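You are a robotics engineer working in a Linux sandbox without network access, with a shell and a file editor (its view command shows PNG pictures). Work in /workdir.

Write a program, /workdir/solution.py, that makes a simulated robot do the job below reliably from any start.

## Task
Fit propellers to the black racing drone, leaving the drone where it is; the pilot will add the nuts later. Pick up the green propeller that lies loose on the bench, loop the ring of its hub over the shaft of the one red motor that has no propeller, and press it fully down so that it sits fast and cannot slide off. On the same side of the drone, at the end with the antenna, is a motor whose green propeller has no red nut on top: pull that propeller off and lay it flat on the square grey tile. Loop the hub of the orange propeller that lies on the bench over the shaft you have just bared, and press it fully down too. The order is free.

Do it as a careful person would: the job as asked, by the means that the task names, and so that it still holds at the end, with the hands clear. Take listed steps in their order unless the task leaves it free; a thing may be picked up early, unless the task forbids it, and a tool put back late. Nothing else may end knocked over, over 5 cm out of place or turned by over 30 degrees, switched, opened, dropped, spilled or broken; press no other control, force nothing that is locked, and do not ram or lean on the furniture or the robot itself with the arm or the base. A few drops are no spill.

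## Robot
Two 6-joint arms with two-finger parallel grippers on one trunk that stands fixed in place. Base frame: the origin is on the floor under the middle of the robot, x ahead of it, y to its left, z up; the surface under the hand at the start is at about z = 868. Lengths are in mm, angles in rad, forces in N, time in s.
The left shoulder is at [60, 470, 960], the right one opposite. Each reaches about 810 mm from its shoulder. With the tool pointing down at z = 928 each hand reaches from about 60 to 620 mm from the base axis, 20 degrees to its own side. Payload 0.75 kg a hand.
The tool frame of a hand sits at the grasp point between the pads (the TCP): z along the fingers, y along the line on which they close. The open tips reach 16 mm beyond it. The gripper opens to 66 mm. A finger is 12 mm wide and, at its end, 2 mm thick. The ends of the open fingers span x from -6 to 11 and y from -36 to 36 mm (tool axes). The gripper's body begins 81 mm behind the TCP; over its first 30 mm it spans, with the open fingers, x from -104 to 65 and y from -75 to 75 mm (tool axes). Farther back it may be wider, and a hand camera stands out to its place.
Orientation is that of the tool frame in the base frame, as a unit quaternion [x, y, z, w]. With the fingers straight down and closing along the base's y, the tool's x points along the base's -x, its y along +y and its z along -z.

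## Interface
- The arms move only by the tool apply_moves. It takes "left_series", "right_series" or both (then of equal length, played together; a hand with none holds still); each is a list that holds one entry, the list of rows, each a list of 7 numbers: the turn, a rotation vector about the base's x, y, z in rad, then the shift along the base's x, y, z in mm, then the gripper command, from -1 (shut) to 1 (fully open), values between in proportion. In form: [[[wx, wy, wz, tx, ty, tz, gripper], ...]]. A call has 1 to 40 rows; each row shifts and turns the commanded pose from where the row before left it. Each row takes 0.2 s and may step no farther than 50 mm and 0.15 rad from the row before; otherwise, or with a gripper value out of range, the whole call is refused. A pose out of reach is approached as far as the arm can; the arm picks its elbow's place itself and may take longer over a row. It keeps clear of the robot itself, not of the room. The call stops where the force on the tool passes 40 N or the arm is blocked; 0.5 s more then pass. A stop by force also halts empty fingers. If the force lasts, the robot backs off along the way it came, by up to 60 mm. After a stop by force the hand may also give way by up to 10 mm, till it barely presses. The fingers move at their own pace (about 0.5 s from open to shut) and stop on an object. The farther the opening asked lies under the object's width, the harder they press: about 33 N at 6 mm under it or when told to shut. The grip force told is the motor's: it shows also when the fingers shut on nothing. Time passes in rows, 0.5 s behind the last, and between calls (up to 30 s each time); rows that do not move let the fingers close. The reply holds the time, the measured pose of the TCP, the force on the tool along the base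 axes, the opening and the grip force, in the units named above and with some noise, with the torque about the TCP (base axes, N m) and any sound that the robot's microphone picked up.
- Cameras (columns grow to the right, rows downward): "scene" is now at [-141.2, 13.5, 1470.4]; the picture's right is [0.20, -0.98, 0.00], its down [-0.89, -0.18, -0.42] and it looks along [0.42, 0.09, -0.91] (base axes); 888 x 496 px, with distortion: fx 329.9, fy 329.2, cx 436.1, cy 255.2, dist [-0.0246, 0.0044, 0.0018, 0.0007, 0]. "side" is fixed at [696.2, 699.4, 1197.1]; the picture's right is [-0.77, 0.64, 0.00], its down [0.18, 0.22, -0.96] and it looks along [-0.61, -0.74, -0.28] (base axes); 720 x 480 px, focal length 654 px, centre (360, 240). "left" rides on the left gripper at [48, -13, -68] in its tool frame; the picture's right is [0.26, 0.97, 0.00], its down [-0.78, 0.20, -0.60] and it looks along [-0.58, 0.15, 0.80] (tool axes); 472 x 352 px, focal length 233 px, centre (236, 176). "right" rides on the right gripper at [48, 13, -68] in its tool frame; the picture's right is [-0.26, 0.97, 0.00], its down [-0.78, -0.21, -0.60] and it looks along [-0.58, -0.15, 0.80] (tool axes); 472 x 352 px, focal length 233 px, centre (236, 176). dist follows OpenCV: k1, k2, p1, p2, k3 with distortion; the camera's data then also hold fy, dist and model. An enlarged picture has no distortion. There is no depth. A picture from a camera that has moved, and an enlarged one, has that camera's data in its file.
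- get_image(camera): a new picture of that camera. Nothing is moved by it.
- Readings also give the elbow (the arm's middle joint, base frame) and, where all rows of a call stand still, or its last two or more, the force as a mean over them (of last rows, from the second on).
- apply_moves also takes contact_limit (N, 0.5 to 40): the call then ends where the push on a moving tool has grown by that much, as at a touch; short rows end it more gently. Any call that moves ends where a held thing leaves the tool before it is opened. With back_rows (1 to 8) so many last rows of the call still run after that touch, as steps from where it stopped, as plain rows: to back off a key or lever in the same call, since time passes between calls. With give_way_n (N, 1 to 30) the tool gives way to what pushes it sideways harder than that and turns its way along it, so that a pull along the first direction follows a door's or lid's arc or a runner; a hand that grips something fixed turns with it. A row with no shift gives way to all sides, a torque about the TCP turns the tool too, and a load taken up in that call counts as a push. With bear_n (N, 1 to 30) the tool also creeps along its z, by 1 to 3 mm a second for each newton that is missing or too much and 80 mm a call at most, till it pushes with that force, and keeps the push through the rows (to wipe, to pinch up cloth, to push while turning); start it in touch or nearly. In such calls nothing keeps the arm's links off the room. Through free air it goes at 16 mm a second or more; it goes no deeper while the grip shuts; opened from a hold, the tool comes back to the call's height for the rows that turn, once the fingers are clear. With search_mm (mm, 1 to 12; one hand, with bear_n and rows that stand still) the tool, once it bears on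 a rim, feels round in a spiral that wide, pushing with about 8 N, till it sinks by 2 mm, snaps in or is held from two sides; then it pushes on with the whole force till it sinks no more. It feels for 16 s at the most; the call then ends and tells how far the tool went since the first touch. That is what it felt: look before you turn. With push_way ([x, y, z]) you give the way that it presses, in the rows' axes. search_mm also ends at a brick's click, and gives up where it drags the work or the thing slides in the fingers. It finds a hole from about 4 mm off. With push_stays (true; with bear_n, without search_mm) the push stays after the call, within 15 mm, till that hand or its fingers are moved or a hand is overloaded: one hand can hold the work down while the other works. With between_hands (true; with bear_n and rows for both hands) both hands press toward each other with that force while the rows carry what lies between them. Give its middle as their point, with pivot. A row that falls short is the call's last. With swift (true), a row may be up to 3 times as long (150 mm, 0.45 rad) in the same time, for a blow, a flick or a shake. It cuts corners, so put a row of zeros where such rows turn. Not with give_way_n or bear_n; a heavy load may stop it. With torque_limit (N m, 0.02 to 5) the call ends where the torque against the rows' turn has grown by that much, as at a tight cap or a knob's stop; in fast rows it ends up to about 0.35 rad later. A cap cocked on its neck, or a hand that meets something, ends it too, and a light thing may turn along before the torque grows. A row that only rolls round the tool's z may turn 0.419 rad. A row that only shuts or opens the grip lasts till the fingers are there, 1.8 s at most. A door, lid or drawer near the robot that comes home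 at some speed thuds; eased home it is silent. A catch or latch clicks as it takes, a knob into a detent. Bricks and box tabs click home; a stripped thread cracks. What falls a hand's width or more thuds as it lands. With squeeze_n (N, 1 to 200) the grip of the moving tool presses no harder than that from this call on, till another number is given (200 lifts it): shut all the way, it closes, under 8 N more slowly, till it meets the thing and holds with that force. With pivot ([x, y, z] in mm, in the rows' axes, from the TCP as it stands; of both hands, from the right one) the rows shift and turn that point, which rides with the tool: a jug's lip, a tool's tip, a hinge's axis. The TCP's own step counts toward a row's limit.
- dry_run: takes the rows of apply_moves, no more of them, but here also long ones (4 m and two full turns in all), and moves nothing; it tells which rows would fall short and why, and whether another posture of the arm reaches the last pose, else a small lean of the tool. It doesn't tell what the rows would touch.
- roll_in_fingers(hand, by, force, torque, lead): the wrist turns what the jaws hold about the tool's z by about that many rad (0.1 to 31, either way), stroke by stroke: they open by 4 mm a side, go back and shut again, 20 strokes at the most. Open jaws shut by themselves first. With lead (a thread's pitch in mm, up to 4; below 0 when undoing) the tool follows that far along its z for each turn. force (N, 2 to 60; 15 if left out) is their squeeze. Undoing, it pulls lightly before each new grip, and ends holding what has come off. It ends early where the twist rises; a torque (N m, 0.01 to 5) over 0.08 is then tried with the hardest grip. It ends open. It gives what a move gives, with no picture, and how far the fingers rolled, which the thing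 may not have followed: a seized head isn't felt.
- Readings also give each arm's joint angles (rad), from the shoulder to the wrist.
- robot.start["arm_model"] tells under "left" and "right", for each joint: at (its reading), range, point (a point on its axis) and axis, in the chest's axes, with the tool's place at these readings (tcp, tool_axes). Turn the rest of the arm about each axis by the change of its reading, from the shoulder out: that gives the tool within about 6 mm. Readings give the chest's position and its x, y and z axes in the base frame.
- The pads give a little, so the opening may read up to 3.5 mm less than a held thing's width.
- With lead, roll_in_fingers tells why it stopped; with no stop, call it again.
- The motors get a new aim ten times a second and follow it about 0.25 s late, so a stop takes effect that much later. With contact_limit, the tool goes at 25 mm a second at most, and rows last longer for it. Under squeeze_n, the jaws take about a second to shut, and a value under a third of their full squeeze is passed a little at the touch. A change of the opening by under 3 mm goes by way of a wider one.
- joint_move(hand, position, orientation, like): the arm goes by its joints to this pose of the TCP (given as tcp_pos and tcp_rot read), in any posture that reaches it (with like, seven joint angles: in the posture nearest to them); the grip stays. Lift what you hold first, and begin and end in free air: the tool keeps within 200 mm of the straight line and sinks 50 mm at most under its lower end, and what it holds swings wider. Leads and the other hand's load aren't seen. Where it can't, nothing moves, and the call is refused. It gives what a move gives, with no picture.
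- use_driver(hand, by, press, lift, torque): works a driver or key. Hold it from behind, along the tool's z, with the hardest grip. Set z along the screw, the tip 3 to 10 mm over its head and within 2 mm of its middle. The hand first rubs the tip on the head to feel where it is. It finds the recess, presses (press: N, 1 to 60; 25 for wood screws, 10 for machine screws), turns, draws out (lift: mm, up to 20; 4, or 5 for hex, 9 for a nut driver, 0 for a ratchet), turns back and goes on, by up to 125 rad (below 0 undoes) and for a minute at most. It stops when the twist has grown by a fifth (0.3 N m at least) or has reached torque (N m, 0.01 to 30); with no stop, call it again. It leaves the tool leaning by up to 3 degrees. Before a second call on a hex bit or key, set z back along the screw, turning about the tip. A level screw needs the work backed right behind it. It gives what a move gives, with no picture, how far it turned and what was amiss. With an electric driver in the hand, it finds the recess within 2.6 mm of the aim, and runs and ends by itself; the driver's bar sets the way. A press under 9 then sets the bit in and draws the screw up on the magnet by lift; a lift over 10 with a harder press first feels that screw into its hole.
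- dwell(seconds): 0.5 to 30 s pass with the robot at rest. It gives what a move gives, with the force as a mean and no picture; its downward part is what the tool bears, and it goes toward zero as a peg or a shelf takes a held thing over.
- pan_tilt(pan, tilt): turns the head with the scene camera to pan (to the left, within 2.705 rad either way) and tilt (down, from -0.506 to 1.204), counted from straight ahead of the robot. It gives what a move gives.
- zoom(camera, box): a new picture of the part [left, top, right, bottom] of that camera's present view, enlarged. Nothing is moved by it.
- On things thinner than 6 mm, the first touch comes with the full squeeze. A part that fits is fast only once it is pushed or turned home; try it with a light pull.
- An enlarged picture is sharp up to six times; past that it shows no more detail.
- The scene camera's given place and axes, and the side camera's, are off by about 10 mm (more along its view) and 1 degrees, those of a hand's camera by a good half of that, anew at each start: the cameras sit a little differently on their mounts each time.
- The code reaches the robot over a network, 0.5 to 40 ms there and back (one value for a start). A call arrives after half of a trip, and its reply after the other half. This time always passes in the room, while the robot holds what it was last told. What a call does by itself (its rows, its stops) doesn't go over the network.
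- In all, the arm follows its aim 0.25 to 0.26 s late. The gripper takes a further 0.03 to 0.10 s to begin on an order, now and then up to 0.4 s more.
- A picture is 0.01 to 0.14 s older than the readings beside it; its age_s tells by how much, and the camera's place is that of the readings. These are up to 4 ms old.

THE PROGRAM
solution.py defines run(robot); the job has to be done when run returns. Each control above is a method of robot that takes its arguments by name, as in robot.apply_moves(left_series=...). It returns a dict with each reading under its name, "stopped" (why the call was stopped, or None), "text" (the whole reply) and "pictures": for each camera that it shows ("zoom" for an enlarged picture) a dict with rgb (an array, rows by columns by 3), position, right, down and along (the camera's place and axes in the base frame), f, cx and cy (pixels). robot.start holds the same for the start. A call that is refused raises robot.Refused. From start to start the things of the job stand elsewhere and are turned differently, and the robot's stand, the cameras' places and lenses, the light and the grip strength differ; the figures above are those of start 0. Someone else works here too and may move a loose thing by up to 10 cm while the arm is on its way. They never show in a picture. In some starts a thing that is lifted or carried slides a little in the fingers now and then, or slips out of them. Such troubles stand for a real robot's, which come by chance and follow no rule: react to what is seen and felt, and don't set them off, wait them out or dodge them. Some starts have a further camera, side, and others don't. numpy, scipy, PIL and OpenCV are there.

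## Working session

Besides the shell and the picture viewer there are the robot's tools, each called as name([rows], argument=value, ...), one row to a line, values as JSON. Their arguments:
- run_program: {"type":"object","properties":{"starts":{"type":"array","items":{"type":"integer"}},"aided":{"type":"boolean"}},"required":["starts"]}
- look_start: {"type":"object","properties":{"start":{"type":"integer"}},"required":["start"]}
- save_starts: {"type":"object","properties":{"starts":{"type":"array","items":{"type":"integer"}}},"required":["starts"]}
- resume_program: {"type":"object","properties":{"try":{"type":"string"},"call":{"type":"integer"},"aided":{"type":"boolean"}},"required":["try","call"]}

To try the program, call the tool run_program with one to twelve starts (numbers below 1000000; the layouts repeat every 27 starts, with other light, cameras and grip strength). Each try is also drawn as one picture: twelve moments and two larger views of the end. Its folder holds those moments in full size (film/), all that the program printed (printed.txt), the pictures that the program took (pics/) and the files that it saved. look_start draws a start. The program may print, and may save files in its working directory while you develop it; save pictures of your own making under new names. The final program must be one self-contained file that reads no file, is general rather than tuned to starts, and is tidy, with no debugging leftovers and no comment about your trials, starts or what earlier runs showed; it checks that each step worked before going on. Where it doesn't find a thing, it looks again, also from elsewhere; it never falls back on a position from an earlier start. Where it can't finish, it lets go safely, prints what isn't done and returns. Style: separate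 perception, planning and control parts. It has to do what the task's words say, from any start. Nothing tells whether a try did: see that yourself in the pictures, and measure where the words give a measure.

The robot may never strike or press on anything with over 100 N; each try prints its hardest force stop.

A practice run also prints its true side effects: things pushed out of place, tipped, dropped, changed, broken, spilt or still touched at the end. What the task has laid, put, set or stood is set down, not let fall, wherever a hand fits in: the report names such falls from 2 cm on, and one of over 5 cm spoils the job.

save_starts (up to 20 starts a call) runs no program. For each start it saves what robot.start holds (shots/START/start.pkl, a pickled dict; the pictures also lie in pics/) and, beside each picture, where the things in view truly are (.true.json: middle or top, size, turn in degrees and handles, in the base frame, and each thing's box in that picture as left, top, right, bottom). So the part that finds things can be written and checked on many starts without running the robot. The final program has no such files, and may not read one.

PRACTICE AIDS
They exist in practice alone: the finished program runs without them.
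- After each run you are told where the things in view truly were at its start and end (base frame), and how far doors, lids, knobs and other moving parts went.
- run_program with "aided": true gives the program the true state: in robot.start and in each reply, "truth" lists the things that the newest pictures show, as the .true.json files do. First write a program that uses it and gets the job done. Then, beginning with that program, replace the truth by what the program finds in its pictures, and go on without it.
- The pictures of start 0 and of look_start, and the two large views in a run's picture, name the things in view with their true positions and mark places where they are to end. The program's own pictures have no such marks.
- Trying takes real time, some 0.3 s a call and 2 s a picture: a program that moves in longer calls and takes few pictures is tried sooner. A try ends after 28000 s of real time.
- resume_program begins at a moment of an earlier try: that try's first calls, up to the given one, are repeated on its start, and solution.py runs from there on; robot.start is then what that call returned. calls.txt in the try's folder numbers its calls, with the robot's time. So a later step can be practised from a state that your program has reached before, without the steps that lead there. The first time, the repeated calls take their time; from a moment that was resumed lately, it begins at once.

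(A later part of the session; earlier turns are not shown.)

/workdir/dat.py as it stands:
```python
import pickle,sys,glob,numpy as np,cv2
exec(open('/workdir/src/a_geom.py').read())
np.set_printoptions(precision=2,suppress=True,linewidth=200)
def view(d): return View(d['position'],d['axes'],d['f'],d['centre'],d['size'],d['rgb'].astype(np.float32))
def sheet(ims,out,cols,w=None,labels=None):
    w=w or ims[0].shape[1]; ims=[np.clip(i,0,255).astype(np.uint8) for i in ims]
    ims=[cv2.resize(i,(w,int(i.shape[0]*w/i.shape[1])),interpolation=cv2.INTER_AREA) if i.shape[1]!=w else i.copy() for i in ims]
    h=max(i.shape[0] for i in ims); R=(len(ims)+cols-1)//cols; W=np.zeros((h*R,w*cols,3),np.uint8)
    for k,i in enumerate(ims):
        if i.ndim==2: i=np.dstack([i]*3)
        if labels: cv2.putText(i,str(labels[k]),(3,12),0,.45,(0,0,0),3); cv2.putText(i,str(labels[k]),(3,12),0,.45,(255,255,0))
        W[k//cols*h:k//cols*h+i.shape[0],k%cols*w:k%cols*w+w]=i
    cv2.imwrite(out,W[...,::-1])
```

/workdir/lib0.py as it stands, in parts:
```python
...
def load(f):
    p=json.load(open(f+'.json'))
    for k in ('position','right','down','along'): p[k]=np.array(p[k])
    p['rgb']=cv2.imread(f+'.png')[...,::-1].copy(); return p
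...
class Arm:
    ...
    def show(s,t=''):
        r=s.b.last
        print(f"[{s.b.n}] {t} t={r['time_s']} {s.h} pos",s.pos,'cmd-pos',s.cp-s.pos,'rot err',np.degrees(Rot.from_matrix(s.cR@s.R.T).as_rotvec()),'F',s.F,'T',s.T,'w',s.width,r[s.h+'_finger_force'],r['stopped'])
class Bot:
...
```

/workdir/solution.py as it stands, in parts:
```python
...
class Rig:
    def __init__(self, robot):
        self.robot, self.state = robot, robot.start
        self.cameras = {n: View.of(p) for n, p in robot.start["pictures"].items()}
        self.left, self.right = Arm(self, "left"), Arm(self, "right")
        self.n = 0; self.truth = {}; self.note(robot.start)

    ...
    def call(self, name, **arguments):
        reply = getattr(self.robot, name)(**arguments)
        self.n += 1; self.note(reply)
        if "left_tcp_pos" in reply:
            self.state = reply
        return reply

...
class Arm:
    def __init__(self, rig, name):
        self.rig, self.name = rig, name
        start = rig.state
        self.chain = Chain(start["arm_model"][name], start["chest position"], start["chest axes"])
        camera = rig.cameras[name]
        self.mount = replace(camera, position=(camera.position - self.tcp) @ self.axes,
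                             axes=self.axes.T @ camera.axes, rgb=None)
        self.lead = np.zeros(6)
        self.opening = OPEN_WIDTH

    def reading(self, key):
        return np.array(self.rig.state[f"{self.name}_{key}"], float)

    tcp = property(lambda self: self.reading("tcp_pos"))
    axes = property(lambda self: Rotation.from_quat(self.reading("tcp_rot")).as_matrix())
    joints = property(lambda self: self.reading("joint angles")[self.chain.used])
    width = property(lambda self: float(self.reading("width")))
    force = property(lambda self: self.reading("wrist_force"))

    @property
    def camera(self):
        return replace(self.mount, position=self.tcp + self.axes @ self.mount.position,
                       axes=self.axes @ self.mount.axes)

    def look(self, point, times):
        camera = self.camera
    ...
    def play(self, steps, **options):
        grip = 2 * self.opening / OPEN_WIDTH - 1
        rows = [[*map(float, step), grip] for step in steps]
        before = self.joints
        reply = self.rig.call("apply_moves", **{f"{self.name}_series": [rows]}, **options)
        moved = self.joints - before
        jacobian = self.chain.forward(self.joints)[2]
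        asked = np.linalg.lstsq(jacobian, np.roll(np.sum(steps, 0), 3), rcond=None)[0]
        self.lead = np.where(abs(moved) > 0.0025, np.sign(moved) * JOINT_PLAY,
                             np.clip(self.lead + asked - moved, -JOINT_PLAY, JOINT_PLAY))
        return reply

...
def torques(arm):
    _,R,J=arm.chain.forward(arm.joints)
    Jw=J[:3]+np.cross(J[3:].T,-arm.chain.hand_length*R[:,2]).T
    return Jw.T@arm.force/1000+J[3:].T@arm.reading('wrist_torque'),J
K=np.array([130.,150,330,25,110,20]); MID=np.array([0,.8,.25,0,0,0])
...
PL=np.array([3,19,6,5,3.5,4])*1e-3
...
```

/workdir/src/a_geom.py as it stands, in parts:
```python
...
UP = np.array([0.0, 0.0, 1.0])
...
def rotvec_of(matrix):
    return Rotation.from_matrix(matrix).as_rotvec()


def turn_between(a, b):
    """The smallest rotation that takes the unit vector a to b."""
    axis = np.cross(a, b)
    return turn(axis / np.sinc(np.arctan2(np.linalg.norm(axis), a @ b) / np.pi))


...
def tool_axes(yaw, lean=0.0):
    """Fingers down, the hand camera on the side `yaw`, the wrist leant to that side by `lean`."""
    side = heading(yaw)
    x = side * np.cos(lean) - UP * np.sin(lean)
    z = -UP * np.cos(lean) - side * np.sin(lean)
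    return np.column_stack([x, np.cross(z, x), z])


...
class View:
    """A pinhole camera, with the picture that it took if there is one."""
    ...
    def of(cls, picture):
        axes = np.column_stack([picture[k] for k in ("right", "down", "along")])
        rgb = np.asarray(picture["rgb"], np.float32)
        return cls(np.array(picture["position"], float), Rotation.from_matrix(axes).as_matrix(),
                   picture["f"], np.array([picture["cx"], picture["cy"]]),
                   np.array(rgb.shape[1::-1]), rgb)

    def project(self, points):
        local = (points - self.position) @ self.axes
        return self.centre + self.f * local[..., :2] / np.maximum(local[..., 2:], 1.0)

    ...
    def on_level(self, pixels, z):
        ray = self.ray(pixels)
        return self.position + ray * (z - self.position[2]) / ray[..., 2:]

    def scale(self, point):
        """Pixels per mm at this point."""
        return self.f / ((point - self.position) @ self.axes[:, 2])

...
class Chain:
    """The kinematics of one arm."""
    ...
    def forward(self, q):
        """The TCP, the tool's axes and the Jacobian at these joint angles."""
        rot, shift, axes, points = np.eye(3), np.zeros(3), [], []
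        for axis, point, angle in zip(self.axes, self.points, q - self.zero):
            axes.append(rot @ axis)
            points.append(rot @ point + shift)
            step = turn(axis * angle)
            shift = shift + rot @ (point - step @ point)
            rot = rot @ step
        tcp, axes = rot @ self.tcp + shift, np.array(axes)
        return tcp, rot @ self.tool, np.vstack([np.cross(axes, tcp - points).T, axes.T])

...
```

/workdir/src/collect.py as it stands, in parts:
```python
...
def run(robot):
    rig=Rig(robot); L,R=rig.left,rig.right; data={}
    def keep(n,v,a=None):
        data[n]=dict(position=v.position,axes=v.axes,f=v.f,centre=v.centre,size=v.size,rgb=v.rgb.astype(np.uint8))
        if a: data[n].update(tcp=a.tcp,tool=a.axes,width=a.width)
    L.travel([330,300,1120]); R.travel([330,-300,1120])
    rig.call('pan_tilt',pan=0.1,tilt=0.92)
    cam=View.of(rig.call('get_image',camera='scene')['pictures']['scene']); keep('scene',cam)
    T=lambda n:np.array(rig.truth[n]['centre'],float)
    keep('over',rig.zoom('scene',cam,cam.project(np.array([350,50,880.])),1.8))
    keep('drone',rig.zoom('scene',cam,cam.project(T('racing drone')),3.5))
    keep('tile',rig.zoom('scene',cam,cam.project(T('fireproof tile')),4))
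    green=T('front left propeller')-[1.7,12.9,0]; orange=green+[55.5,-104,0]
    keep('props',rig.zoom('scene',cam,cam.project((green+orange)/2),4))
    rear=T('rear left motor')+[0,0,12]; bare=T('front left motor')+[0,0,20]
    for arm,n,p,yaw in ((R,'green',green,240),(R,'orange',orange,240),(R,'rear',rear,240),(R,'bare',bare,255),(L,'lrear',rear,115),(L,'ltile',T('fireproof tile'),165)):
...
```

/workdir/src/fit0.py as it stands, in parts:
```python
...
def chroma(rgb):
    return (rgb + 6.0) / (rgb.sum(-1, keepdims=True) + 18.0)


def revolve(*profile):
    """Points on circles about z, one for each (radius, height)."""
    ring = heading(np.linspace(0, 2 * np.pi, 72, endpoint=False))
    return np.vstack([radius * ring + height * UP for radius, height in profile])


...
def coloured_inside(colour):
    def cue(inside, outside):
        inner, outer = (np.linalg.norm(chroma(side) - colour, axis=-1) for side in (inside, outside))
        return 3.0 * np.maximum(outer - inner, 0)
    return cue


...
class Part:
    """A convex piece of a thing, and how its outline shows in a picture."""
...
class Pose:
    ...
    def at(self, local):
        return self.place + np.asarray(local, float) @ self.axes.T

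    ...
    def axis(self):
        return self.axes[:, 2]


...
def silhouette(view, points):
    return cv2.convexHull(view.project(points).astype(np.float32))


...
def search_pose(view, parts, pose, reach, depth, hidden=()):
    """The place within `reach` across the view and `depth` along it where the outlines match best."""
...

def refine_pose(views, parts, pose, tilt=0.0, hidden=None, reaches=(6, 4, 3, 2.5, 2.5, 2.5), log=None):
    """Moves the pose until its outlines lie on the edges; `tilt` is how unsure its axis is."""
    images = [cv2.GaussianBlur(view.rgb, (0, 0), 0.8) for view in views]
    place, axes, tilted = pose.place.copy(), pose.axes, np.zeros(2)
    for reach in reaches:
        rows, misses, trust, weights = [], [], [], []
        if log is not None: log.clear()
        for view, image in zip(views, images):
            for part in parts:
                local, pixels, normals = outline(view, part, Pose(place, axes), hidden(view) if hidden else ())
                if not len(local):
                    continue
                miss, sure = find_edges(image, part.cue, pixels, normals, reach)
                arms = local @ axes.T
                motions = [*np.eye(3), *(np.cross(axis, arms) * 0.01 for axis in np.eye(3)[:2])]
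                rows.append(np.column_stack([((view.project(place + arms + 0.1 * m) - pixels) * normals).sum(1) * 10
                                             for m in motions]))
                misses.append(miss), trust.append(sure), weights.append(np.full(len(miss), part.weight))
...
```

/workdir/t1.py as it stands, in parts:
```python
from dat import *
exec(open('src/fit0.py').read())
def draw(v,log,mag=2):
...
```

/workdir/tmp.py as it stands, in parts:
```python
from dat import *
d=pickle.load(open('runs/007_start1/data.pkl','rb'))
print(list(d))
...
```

View /workdir/v/a.png

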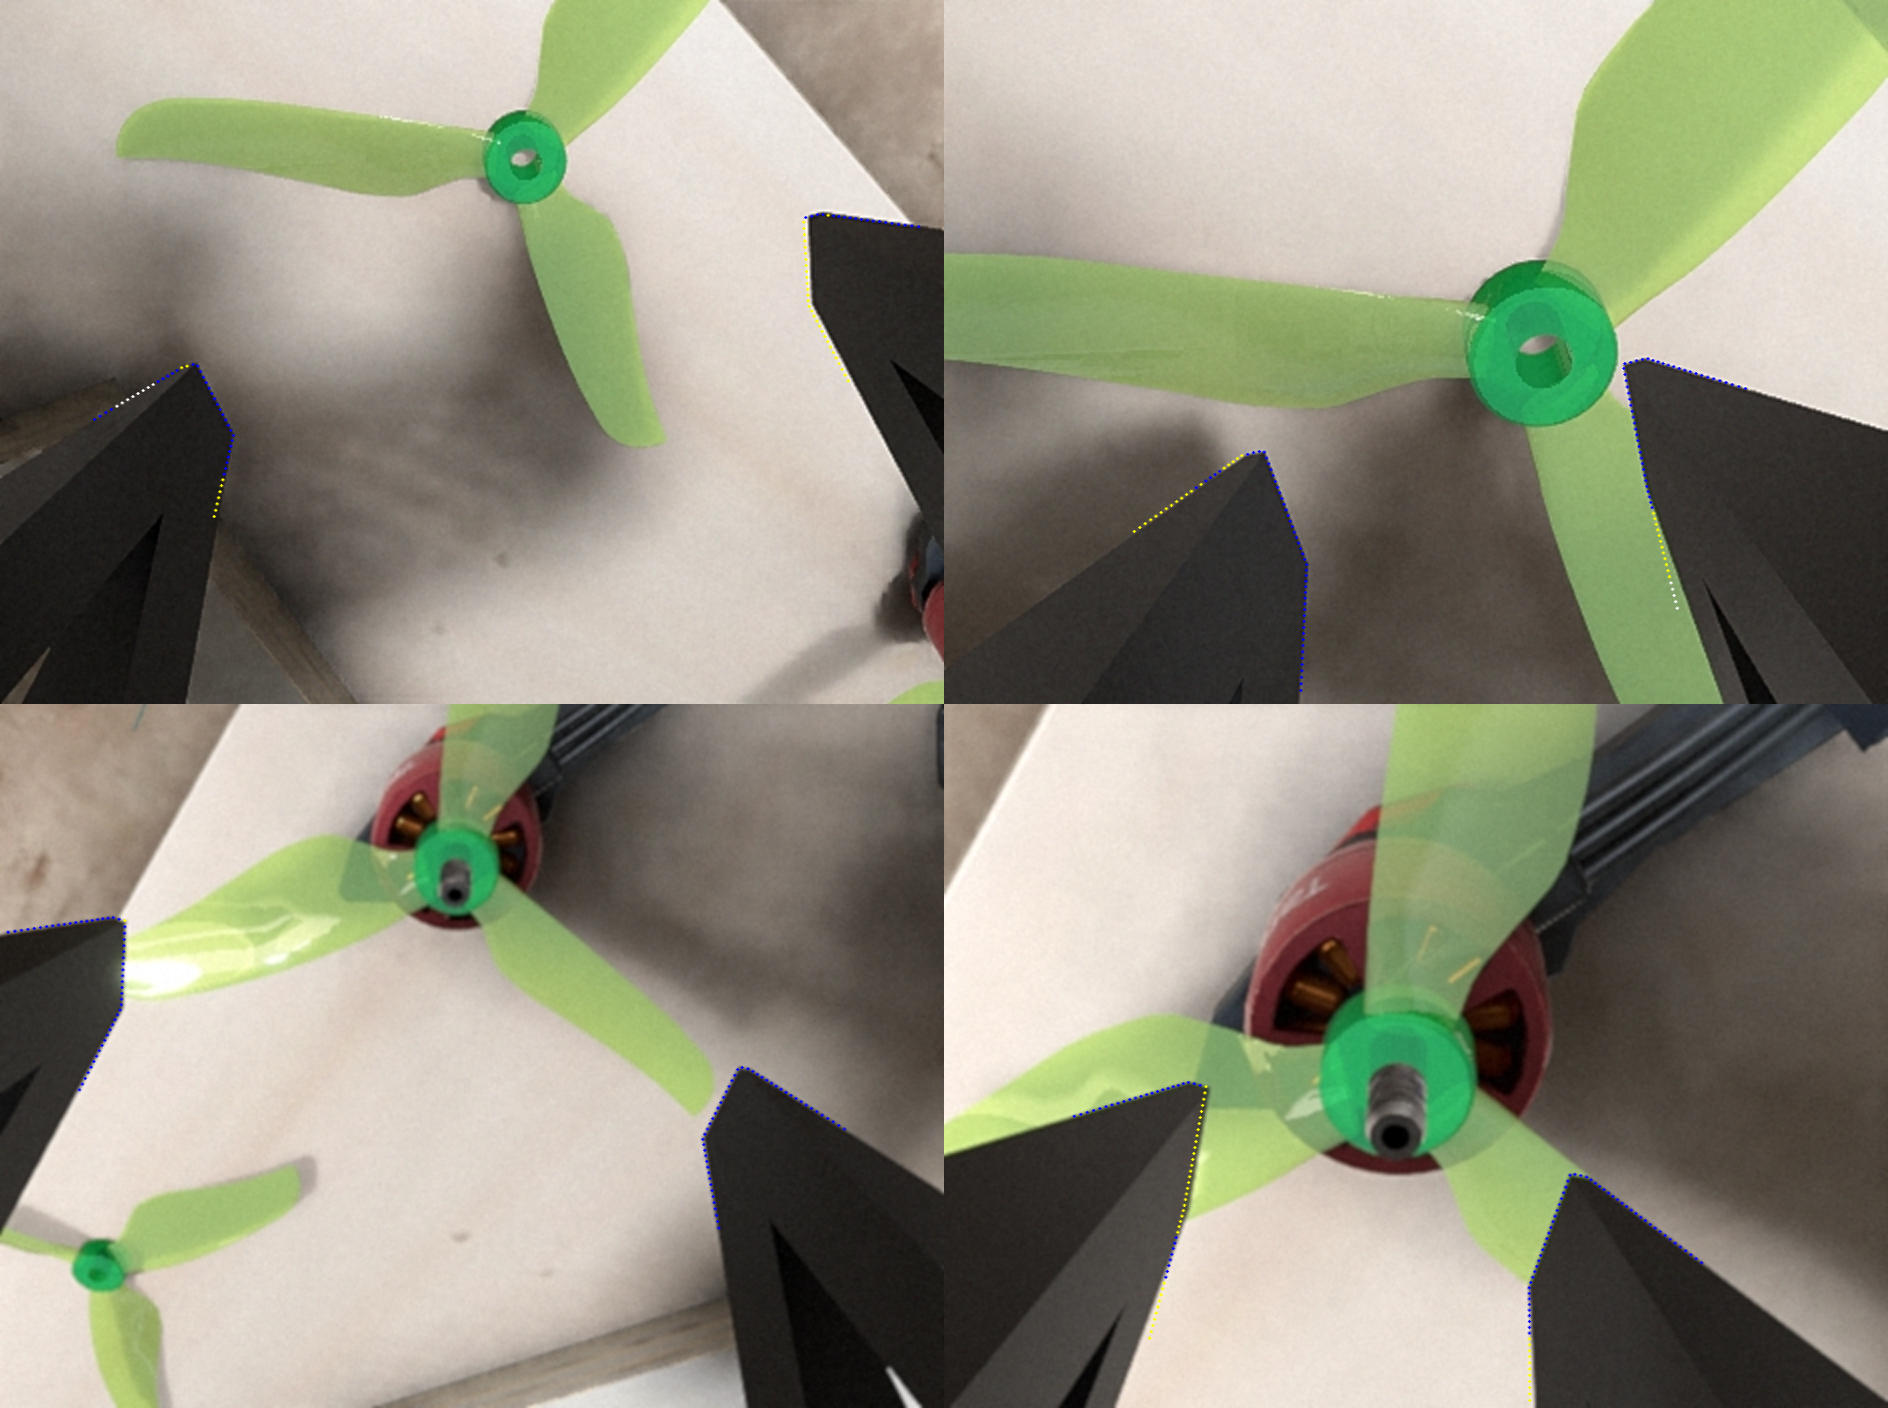

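```bash
cd /workdir && python3 - <<'E'
s=open('src/fit0.py').read()
s=s.replace('''def refine_pose(views, parts, pose, tilt=0.0, hidden=None, reaches=(6, 4, 3, 2.5, 2.5, 2.5), log=None):
    """Moves the pose until its outlines lie on the edges; `tilt` is how unsure its axis is."""
    images = [cv2.GaussianBlur(view.rgb, (0, 0), 0.8) for view in views]''','''def refine_pose(sights, pose, tilt=0.0, reaches=(6, 4, 3, 2.5, 2.5, 2.5), log=None):
    """Moves the pose until its outlines lie on the edges; `tilt` is how unsure its axis is."""
    images = [cv2.GaussianBlur(view.rgb, (0, 0), 0.8) for view, _, _ in sights]''')
s=s.replace("for view, image in zip(views, images):","for (view, parts, hidden), image in zip(sights, images):")
s=s.replace("hidden(view) if hidden else ())","hidden)")
open('src/fit1.py','w').write(s)
E
cat > src/dev1.py <<'E'
import pickle
np.set_printoptions(precision=2,suppress=True,linewidth=200)
OPEN_WIDTH=66.
GREEN,ORANGE,RED=(chroma(np.array(c,float)) for c in ((25,175,90),(200,92,25),(130,40,50)))
def hubparts(col,R=6.8,H=7,r=2.6): return [Part(revolve((R,0),(R,H)),coloured_inside(col)),Part(revolve((R,H)),any_edge,.5),Part(revolve((r,H)),any_edge,.7)]
def bellparts(): return [Part(revolve((13.4,0),(14,-1.5),(14,-14.8)),coloured_inside(RED)),Part(revolve((11.5,0)),dark_inside,.7),Part(revolve((13.4,0)),any_edge,.3)]
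def shaftparts(z0=1.1): return [Part(revolve((2.5,z0),(2.5,15.4),(2.05,17.4)),any_edge,1),Part(revolve((1.15,17.4)),dark_inside,2)]
def fingers(w,h=12):
    a,t,k1,k2,ky=5.05,1.45,.22,.14,.38; P=[]
    for s in (1,-1):
        pts=[(x,s*(w/2+y),0) for x in (-a,a) for y in (0,t)]+[(x,s*(w/2+y),-h) for x in (-a-k2*h,a+k1*h) for y in (0,t+ky*h)]
        P.append(Part(np.array(pts,float),dark_inside,1,lambda l:l[:,2]>-h+.5))
    return P
def draw(v,log,mag=1):
    im=cv2.resize(np.clip(v.rgb,0,255).astype(np.uint8),None,fx=mag,fy=mag,interpolation=cv2.INTER_CUBIC)
    for vw,part,local,px,n,miss,sure in log:
        if vw is not v: continue
        for p,nn,m,s in zip(px,n,miss,sure):
            c=(0,0,255) if abs(m)<1 and s>.3 else (255,255,0) if s>.3 else (255,255,255)
            cv2.circle(im,tuple(np.round((p*mag-.5)*16).astype(int)),9,c,-1,cv2.LINE_AA,4)
    return im
SHOTS=[]
def keep(name,v,log=(),**extra):
    SHOTS.append((name,draw(v,log),dict(position=v.position,axes=v.axes,f=v.f,centre=v.centre,size=v.size,rgb=v.rgb.astype(np.uint8),**extra)))
def dump():
    pickle.dump({f'{k}_{n}':d for k,(n,_,d) in enumerate(SHOTS)},open('data.pkl','wb'))
    for s in range(0,len(SHOTS),12):
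        W=np.zeros((352*3,472*4,3),np.uint8)
        for k,(n,i,_) in enumerate(SHOTS[s:s+12]):
            f=min(472/i.shape[1],352/i.shape[0]); i=cv2.resize(i,None,fx=f,fy=f,interpolation=cv2.INTER_AREA)[:352,:472].copy() if f!=1 else i
            cv2.putText(i,f'{s+k} {n}',(3,14),0,.5,(0,0,0),3); cv2.putText(i,f'{s+k} {n}',(3,14),0,.5,(255,255,0))
            W[k//4*352:k//4*352+i.shape[0],k%4*472:k%4*472+i.shape[1]]=i
        cv2.imwrite(f'sheet{s//12}.jpg',W[:352*(-(-len(SHOTS[s:s+12])//4)),:,::-1],[1,90])
K=np.array([130.,150,330,25,110,20]); MID=np.array([0,.8,.25,0,0,0]); PL=np.array([3,19,6,5,3.5,4])*1e-3; CREEP=np.array([.4,0,.4,0,.4,0])
class Rig:
    def __init__(self, robot):
        self.robot, self.state = robot, robot.start
        self.cameras = {n: View.of(p) for n, p in robot.start["pictures"].items()}
        self.left, self.right = Arm(self, "left"), Arm(self, "right")
        self.n = 0; self.truth = {}; self.note(robot.start)
    def note(self, r):
        t = r.get('truth') or []
        if isinstance(t, dict): t = t.get('things', [])
        for x in t: self.truth[x['name']] = x
    def T(self,n): return np.array(self.truth[n]['centre'],float)
    def call(self, name, **arguments):
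        reply = getattr(self.robot, name)(**arguments)
        self.n += 1; self.note(reply)
        if "left_tcp_pos" in reply: self.state = reply
        if reply.get('stopped'): print('  #%d STOP'%self.n,reply['stopped'])
        for l in reply.get('text','').splitlines():
            if any(w in l.lower() for w in ('sound','heard','click','thud','note')): print('  #%d'%self.n,l)
        return reply
    def zoom(self, name, camera, pixel, times):
        half = camera.size / times / 2
        middle = np.clip(pixel, half, camera.size - half)
        box = [*(middle - half).tolist(), *(middle + half).tolist()]
        return View.of(self.call("zoom", camera=name, box=box)["pictures"]["zoom"])
    def spy(self,label,p,cam='side',times=6):
        c=self.cameras[cam]; keep(label,self.zoom(cam,c,c.project(np.array(p,float)),times))
    def head(self,pan,tilt):
        self.call('pan_tilt',pan=pan,tilt=tilt); self.cameras['scene']=View.of(self.call('get_image',camera='scene')['pictures']['scene'])
class Arm:
    def __init__(self, rig, name):
        self.rig, self.name = rig, name
        start = rig.state
        self.chain = Chain(start["arm_model"][name], start["chest position"], start["chest axes"])
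        camera = rig.cameras[name]
        self.mount = replace(camera, position=(camera.position - self.tcp) @ self.axes, axes=self.axes.T @ camera.axes, rgb=None)
        self.opening = OPEN_WIDTH; self.off=np.array([0,0,16.])
    def reading(self, key): return np.array(self.rig.state[f"{self.name}_{key}"], float)
    tcp = property(lambda self: self.reading("tcp_pos"))
    axes = property(lambda self: Rotation.from_quat(self.reading("tcp_rot")).as_matrix())
    joints = property(lambda self: self.reading("joint angles")[self.chain.used])
    width = property(lambda self: float(self.reading("width")))
    force = property(lambda self: self.reading("wrist_force"))
    tips = property(lambda self: Pose(self.tcp+self.axes@self.off,self.axes))
    @property
    def camera(self): return replace(self.mount, position=self.tcp + self.axes @ self.mount.position, axes=self.axes @ self.mount.axes)
    def look(self, point, times):
        camera = self.camera
        return self.rig.zoom(self.name, camera, camera.project(point), times)
    def local(self,v): return replace(v,position=(v.position-self.tcp)@self.axes,axes=self.axes.T@v.axes)
    def hidden(self,v): return [silhouette(v,self.tips.at(p.points)) for p in fingers(self.width,45)]
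    def calibrate(self,work=24):
        self.grip(66); a=self.local(self.look(self.tips.place,2)); wa=self.width
        self.grip(work); b=self.local(self.look(self.tips.place,4)); wb=self.width
        p=search_pose(a,fingers(wa),Pose(np.array([0,0,16.]),np.eye(3)),10,9); log=[]
        p=refine_pose([(a,fingers(wa),())],p,0,(8,6,4,3)); p1=p.place
        p=refine_pose([(a,fingers(wa),()),(b,fingers(wb),())],p,0,(6,4,3,3),log=log)
        print(self.name,'fingers',p1,p.place,p.quality,wa,wb); self.off=p.place; keep('cal',b,log)
    def play(self, steps, **options):
        grip = 2 * self.opening / OPEN_WIDTH - 1
        rows = [[*map(float, step), grip] for step in steps]
        return self.rig.call("apply_moves", **{f"{self.name}_series": [rows]}, **options)
    def travel(self, tip, axes=None, pace=35.0, **options):
        spin = np.zeros(3) if axes is None else rotvec_of(axes @ self.axes.T)
        shift = np.array(tip, float) - (self.axes if axes is None else axes)@self.off - self.tcp
        count = int(np.clip(np.ceil(max(np.linalg.norm(shift) / pace, np.linalg.norm(spin) / 0.12)), 1, 38))
        step = np.r_[spin, shift] / count
        return self.play([step] * (count - 1) + [step * 0.7, step * 0.3], **options)
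    def command_for(self,miss):
        _,R,J=self.chain.forward(self.joints)
        Jw=J[:3]+np.cross(J[3:].T,-self.chain.hand_length*R[:,2]).T
        tau=Jw.T@self.force/1000+J[3:].T@self.reading('wrist_torque')
        lead=np.clip(-(tau-MID)/K,-PL,PL); lead[[0,3,5]]*=.5; inv=np.linalg.pinv(J)[:,:3]; cmd=np.zeros(3); p=PL*(1-CREEP)
        for _ in range(300):
            l=lead+inv@cmd; m=miss-J[:3]@(l-np.clip(l,-p,p))
            if np.linalg.norm(m)<.1: break
            cmd+=.3*m
        return cmd
    def nudge(self,miss,**o):
        cmd=self.command_for(miss); n=max(4,int(np.linalg.norm(cmd)/5))
        return self.play([np.r_[0,0,0,cmd]/n]*n+[np.zeros(6)]*2,**o)
    def settle(self,target,local=np.zeros(3),tol=(.4,.8),tries=6):
        for k in range(tries+1):
            miss=target-self.tips.at(local)
            if (np.linalg.norm(miss[:2])<tol[0] and abs(miss[2])<tol[1]) or k==tries: break
            self.nudge(miss)
        print('   settle',k,miss,'F',self.force); return miss
    def grip(self, opening, **options):
        self.opening = opening
        return self.play([np.zeros(6)] * 2, **options)
    def say(self,s): print('#%d'%self.rig.n,s,self.name,'tip',self.tips.place,'F',self.force,'w',self.width,'grip',self.reading('finger_force'))
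    def hub(self,label,guess,col,reach=4,depth=6,times=5,tilt=.08):
        v=self.look(guess.at([0,0,3.5]),times); parts=hubparts(col); hid=self.hidden(v); log=[]
        p=search_pose(v,parts,guess,reach,depth,hid); p=refine_pose([(v,parts,hid)],p,0); p=refine_pose([(v,parts,hid)],p,tilt,log=log)
        keep(label,v,log,tcp=self.tcp,tool=self.axes,off=self.off,width=self.width,place=p.place,pax=p.axes)
        t=self.tips; print('#%d'%self.rig.n,label,'hub',p.place,'tilt',np.degrees(p.axis[:2]),'q %.2f'%p.quality,'in tool',(p.place-t.place)@t.axes,np.degrees((p.axis@t.axes)[:2])); return p
    def motor(self,label,guess,reach=4,depth=6,times=4,hid=(),z0=1.1,tilt=.06):
        v=self.look(guess.at([0,0,3.5]),times); hid=self.hidden(v)+[silhouette(v,h) for h in hid]; log=[]; parts=bellparts()+shaftparts(z0)
        p=search_pose(v,bellparts(),guess,reach,depth,hid); p=refine_pose([(v,bellparts(),hid)],p,tilt); p=refine_pose([(v,parts,hid)],p,tilt,(9,6,4,3,2.5,2.5),log=log)
        keep(label,v,log,tcp=self.tcp,tool=self.axes,off=self.off,width=self.width,place=p.place,pax=p.axes)
        print('#%d'%self.rig.n,label,'motor',p.place,'tilt',np.degrees(p.axis[:2]),'q %.2f'%p.quality,'top',p.at([0,0,17.4])); return p
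def blob(v,col,near,z):
    d=np.linalg.norm(cv2.GaussianBlur(chroma(v.rgb),(0,0),2*v.scale(near))-col,axis=-1); y,x=np.mgrid[:d.shape[0],:d.shape[1]]
    d+=.002*np.linalg.norm(np.dstack([x,y])-v.project(near),axis=-1)/v.scale(near)
    y,x=np.unravel_index(d.argmin(),d.shape); return v.on_level(np.array([x,y],float),z)
def run(robot):
    try: job(Rig(robot))
    finally: dump()
E
cat > src/exp2.py <<'E'
def job(rig):
    L,R=rig.left,rig.right
    L.travel([330,300,1120]); 
    green=rig.T('front left propeller')-[1.7,12.9,5]
    yaw=np.radians(240); A=tool_axes(yaw)
    R.travel([*R.tips.place[:2],1090]); R.travel(green+[0,0,200],A); R.travel(green+[0,0,55],A); R.calibrate(22)
    v=R.look(green,2); h=R.hub('far',Pose(blob(v,GREEN,green,872)-[0,0,4],np.eye(3)),GREEN,4,25,4)
    A=turn_between(UP,h.axis)@A; home=h
    for dx in (0,3.5):
        R.travel(h.at([0,0,22])-dx*A[:,0],A,pace=10); h=R.hub('near',h,GREEN)
        loc=np.array([dx,0,0.])
        R.settle(h.at([0,0,12]),loc); h=R.hub('nearer',h,GREEN)
        R.settle(h.at([0,0,1.5]),loc,tries=3); R.say('down'); h=R.hub('down',h,GREEN)
        R.grip(0); R.say('shut'); h=R.hub('shut',h,GREEN,tilt=.2)
        t=R.tips; rel=Pose((h.place-t.place)@t.axes,t.axes.T@h.axes)
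        R.nudge(30*UP); R.say('up'); t=R.tips; h2=R.hub('up',Pose(t.at(rel.place),t.axes@rel.axes),GREEN,tilt=.2)
        R.settle(h.place+UP,(h2.place-t.place)@t.axes,tries=2); R.grip(22); R.nudge(20*UP); h=R.hub('after',home,GREEN,8)
E
cat src/a_geom.py src/fit1.py src/dev1.py src/exp2.py > solution.py
```

```text
(no output)
```

run_program(starts=[0], aided=true)

```text
start 0: the program ran to its end; ended at 64 s after 50 calls; force stops 1, the hardest at 40 N; side effects: none; picture: runs/010_start0/film.png
truly, at the start (base frame, mm): front left motor middle [183.0, 89.0, 889.0], turned to -0.0 degrees (shut 0.0, open 360.0); rear left propeller middle [310.0, -25.0, 901.0], turned -90.0 degrees; fireproof tile middle [299.0, 375.0, 871.0], turned -90.0 degrees; rear left motor middle [298.0, -30.0, 889.0], turned to -0.0 degrees (shut 0.0, open 360.0); drone antenna middle [404.0, 41.0, 940.0], turned -135.0 degrees; racing drone middle [321.0, 99.0, 887.0], turned -135.0 degrees; drone battery socket middle [396.0, 11.0, 889.0], turned to -0.0 degrees (shut 0.0, open 25.0); front right propeller nut middle [357.0, 244.0, 905.0], turned -85.0 degrees; front right propeller middle [350.0, 255.0, 899.0], turned -85.0 degrees; rear right propeller nut middle [448.0, 112.0, 908.0], turned -90.0 degrees; front right motor middle [345.0, 239.0, 890.0], turned to -0.0 degrees (shut 0.0, open 360.0); rear right propeller middle [447.0, 98.0, 901.0], turned -90.0 degrees; front left propeller middle [305.0, -172.0, 873.0], turned -30.0 degrees; rear right motor middle [448.0, 112.0, 889.0], turned to -0.0 degrees (shut 0.0, open 360.0); anticlockwise spare propeller middle [339.0, -285.0, 873.0], turned -90.0 degrees; plywood strip middle [452.0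, -133.0, 877.0], turned -117.0 degrees
truly, at the end (base frame, mm): front left motor middle [183.0, 89.0, 889.0], turned to -0.0 degrees (shut 0.0, open 360.0); rear left propeller middle [310.0, -25.0, 901.0], turned -90.0 degrees; fireproof tile middle [299.0, 375.0, 871.0], turned -90.0 degrees; rear left motor middle [298.0, -30.0, 889.0], turned to -0.0 degrees (shut 0.0, open 360.0); front left propeller middle [274.0, -213.0, 873.0], turned -18.0 degrees; anticlockwise spare propeller middle [339.0, -285.0, 873.0], turned -88.0 degrees; plywood strip middle [452.0, -133.0, 877.0], turned -117.0 degrees; drone battery socket middle [396.0, 11.0, 889.0], turned to -0.0 degrees (shut 0.0, open 25.0); tape measure middle [504.0, -196.0, 881.0], turned -114.0 degrees; front right propeller nut middle [357.0, 244.0, 905.0], turned -85.0 degrees; drone antenna middle [404.0, 41.0, 940.0], turned -135.0 degrees; front right propeller middle [350.0, 255.0, 899.0], turned -85.0 degrees; front right motor middle [345.0, 239.0, 890.0], turned to -0.0 degrees (shut 0.0, open 360.0); masking tape roll middle [555.0, -128.0, 884.0], turned -90.0 degrees; racing drone middle [321.0, 99.0, 887.0], turned -135.0 degrees; rear right motor middle [448.0, 112.0, 889.0], turned to -0.0 degrees (shut 0.0, open 360.0)
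truly, parts that move: front left motor turns from 0 (shut) to 360 (open) degrees: -0 at the start, -0 to -0 on the way, -0 at the end; rear left motor turns from 0 (shut) to 360 (open) degrees: -0 at the start, -0 to -0 on the way, -0 at the end; drone battery socket turns from 0 (shut) to 25 (open) degrees: -0 at the start, -0 to -0 on the way, -0 at the end; front right motor turns from 0 (shut) to 360 (open) degrees: -0 at the start, -0 to -0 on the way, -0 at the end; rear right motor turns from 0 (shut) to 360 (open) degrees: -0 at the start, -0 to -0 on the way, -0 at the end
 [ 3.05 -6.2   5.87] [ 2.86 -6.13  6.23] 0.3676506767266898 66.1 21.8
#10 far hub [ 302.81 -181.44  877.31] tilt [-0.53 -0.86] q 0.81 in tool [-8.32  7.21 66.45] [-0.71 -0.43]
#12 near hub [ 302.23 -181.23  878.87] tilt [ 0.32 -0.38] q 0.60 in tool [ 1.11  3.62 22.74] [-0.95 -0.59]
   settle 6 [-0.12 -0.41 -0.38] F [4.9 3.8 1.9]
#19 nearer hub [ 302.26 -181.1   879.  ] tilt [0.38 0.28] q 0.56 in tool [ 0.37  0.03 12.24] [-0.95 -0.22]
   settle 3 [-1.93 -3.35 -6.15] F [ 0.9  3.5 35. ]
#22 down right tip [ 304.2  -177.75  886.66] F [ 0.9  3.5 35. ] w 21.8 grip 0.2
#23 down hub [ 304.77 -177.67  878.28] tilt [0.21 2.73] q 0.58 in tool [ 0.07 -0.43  8.38] [-5.29  0.98]
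  #24 STOP stopped in row 1 (right hand): the force on the tool passed its limit at 40 N (the readings are from after the stop); the commanded pose is now the measured one
#24 shut right tip [ 304.73 -176.69  887.23] F [ 1.2 -1.1  0.9] w 1.4 grip 0.2
#25 shut hub [ 304.09 -177.14  879.62] tilt [-2.15 -1.32] q 0.65 in tool [1.18 0.36 7.55] [-1.37  0.99]
#26 up right tip [ 305.31 -176.53  917.57] F [ 0.2  2.5 -8.4] w 0.0 grip 26.1
#27 up hub [ 303.46 -176.01  901.73] tilt [-0.43  0.2 ] q 0.04 in tool [ 0.96  1.83 15.82] [-1.77  0.61]
   settle 2 [-0.38 -0.14 -0.45] F [1.  2.7 4.8]
#32 after hub [ 304.85 -177.25  877.52] tilt [-0.96 -0.68] q 0.63 in tool [-0.63  1.4  35.19] [-0.84  0.58]
#34 near hub [ 304.49 -177.3   878.11] tilt [-0.46 -1.08] q 0.74 in tool [ 5.73  1.28 34.69] [-1.7  -0.21]
   settle 2 [0.16 0.04 0.37] F [1.5 2.  5.1]
#37 nearer hub [ 303.9  -177.4   879.39] tilt [0.4  0.32] q 0.56 in tool [ 4.1   0.39 10.33] [-3.7  -0.33]
   settle 3 [-1.08 -0.86 -0.83] F [ 1.4 -1.1  4.8]
#40 down right tip [ 306.73 -173.51  881.94] F [ 1.4 -1.1  4.8] w 22.1 grip 0.1
#41 down hub [ 303.64 -177.56  879.08] tilt [0.34 0.35] q 0.57 in tool [5.23 0.68 2.52] [-4.2  -0.55]
#42 shut right tip [ 305.65 -172.13  885.12] F [-2.2 -3.   8.3] w 5.9 grip 33.0
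#43 shut hub [ 300.54 -182.48  882.3 ] tilt [-5.79  4.21] q 0.36 in tool [11.68 -0.89  2.03] [-4.55  6.87]
  #44 STOP stopped in row 11 (right hand): the held thing left the tool; the commanded pose is now the measured one
#44 up right tip [ 305.8  -172.59  912.54] F [ 0.9 -1.   1.1] w 0.0 grip 25.3
#45 up hub [ 300.37 -184.17  918.15] tilt [-3.13  6.67] q 0.03 in tool [12.68 -1.12 -5.77] [-4.85  6.07]
   settle 2 [-1.01 -1.73 -1.68] F [ 3.1  3.5 14.9]
#50 after hub [ 300.82 -172.25  884.2 ] tilt [-0.59 -0.73] q 0.04 in tool [1.23 4.26 5.9 ] [1.52 0.48]
```

View /workdir/runs/010_start0/sheet0.jpg

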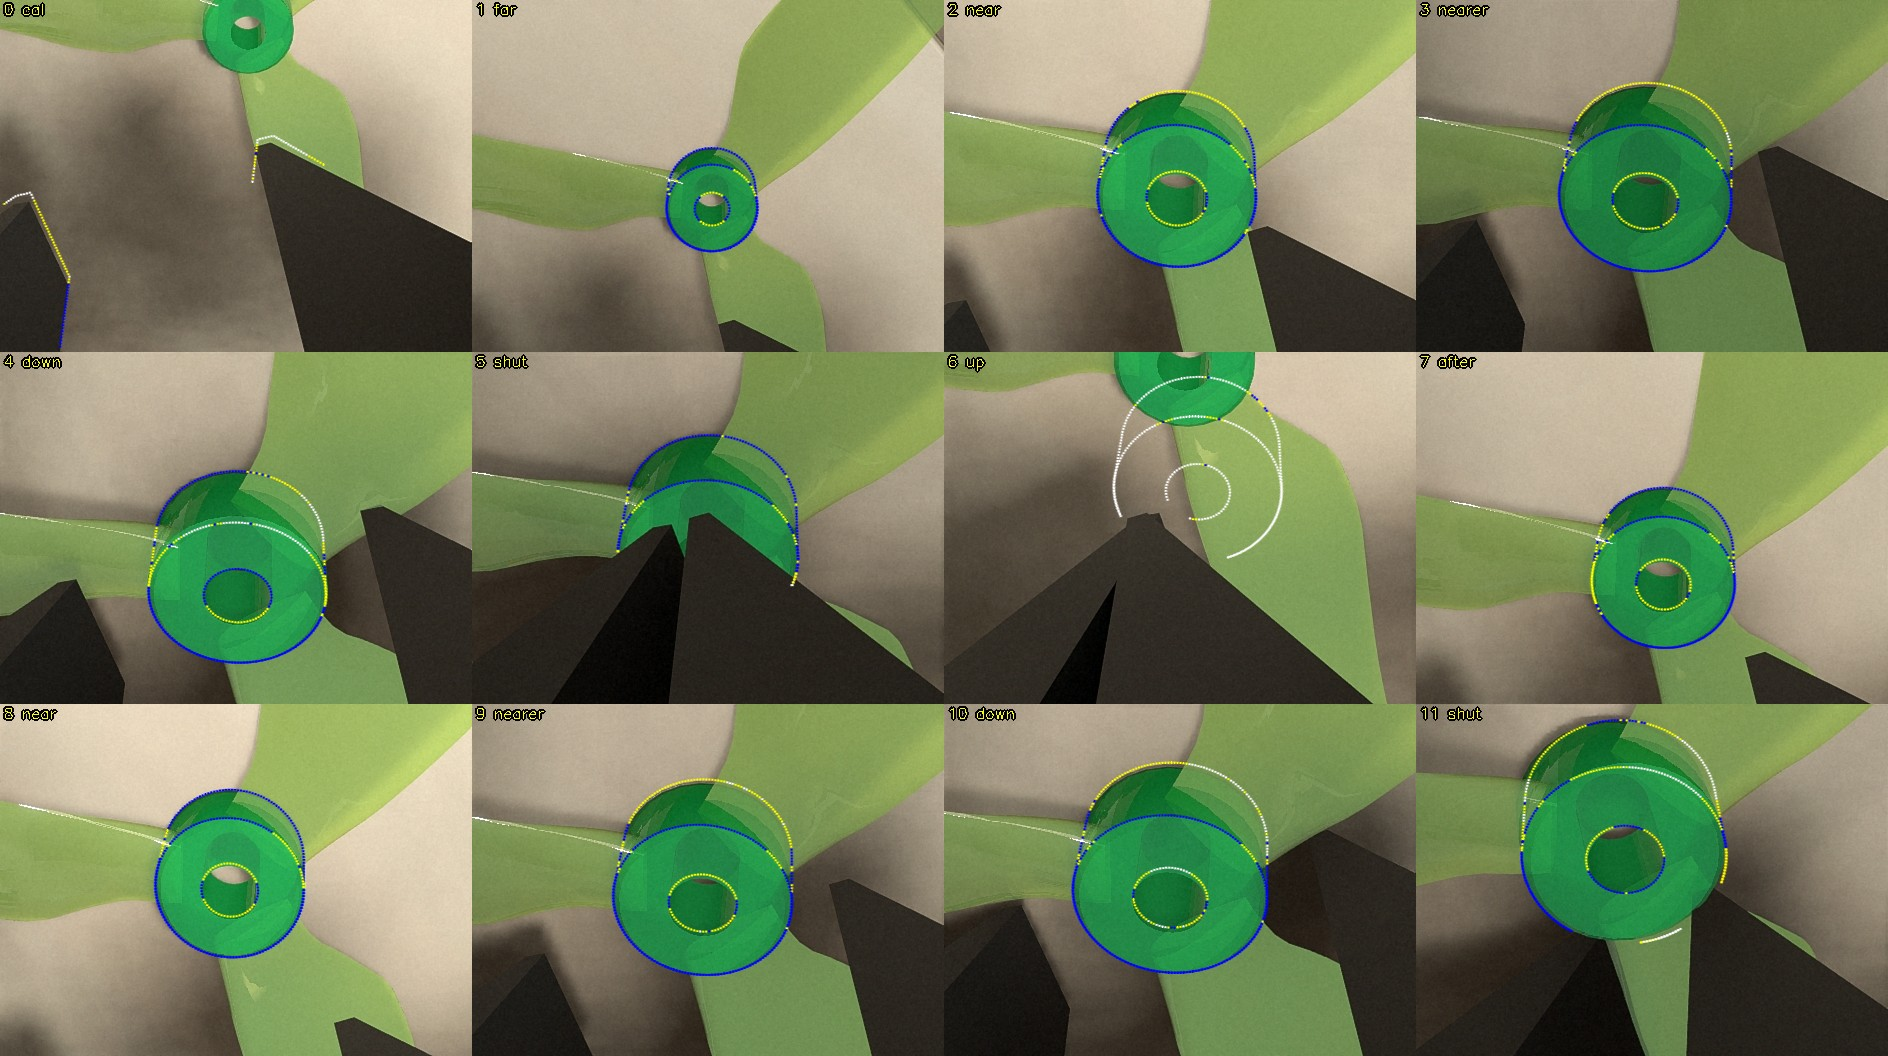

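```bash
cd /workdir && cat > dv.py <<'E'
import pickle,sys,glob,json,numpy as np,cv2
from PIL import Image
for f in ('a_geom','fit1','dev1'): exec(open(f'/workdir/src/{f}.py').read())
from dat import sheet
def view(d): return View(d['position'],d['axes'],d['f'],d['centre'],d['size'],d['rgb'].astype(np.float32))
def pic(path):
    j=json.load(open(path[:-4]+'.json')); return j,np.array(Image.open(path).convert('RGB'))
E
cat > t3.py <<'E'
from dv import *
d=pickle.load(open('runs/010_start0/data.pkl','rb')); print(list(d))
sheet([d[n]['rgb'] for n in ('2_near','4_down','8_near','10_down')],'v/a.png',2,944)
ims=[cv2.resize(d[n]['rgb'],None,fx=2,fy=2,interpolation=cv2.INTER_CUBIC) for n in ('2_near','4_down','8_near','10_down')]
ims=[255*(np.clip(i/200.,0,1))**.8 for i in ims]
sheet(ims,'v/a.png',2)
E
python3 t3.py; ls runs/010_start0/pics | head -30; cat runs/010_start0/pics/$(ls runs/010_start0/pics | grep json | sed -n 12p)
```

```text
['0_cal', '1_far', '2_near', '3_nearer', '4_down', '5_shut', '6_up', '7_after', '8_near', '9_nearer', '10_down', '11_shut', '12_up', '13_after']
000_left.json
000_left.png
000_right.json
000_right.png
000_scene.json
000_scene.png
000_side.json
000_side.png
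007_zoom.json
007_zoom.png
009_zoom.json
009_zoom.png
010_zoom.json
010_zoom.png
011_zoom.json
011_zoom.png
014_zoom.json
014_zoom.png
023_zoom.json
023_zoom.png
028_zoom.json
028_zoom.png
030_zoom.json
030_zoom.png
032_zoom.json
032_zoom.png
039_zoom.json
039_zoom.png
041_zoom.json
041_zoom.png
{"position": [263.1, -209.7, 958.5], "right": [-0.714, 0.7, 0.0124], "down": [0.5419, 0.5413, 0.6429], "along": [0.4434, 0.4657, -0.7658], "f": 1164.3, "cx": 332.5, "cy": 294.5, "age_s": 0.031}
```

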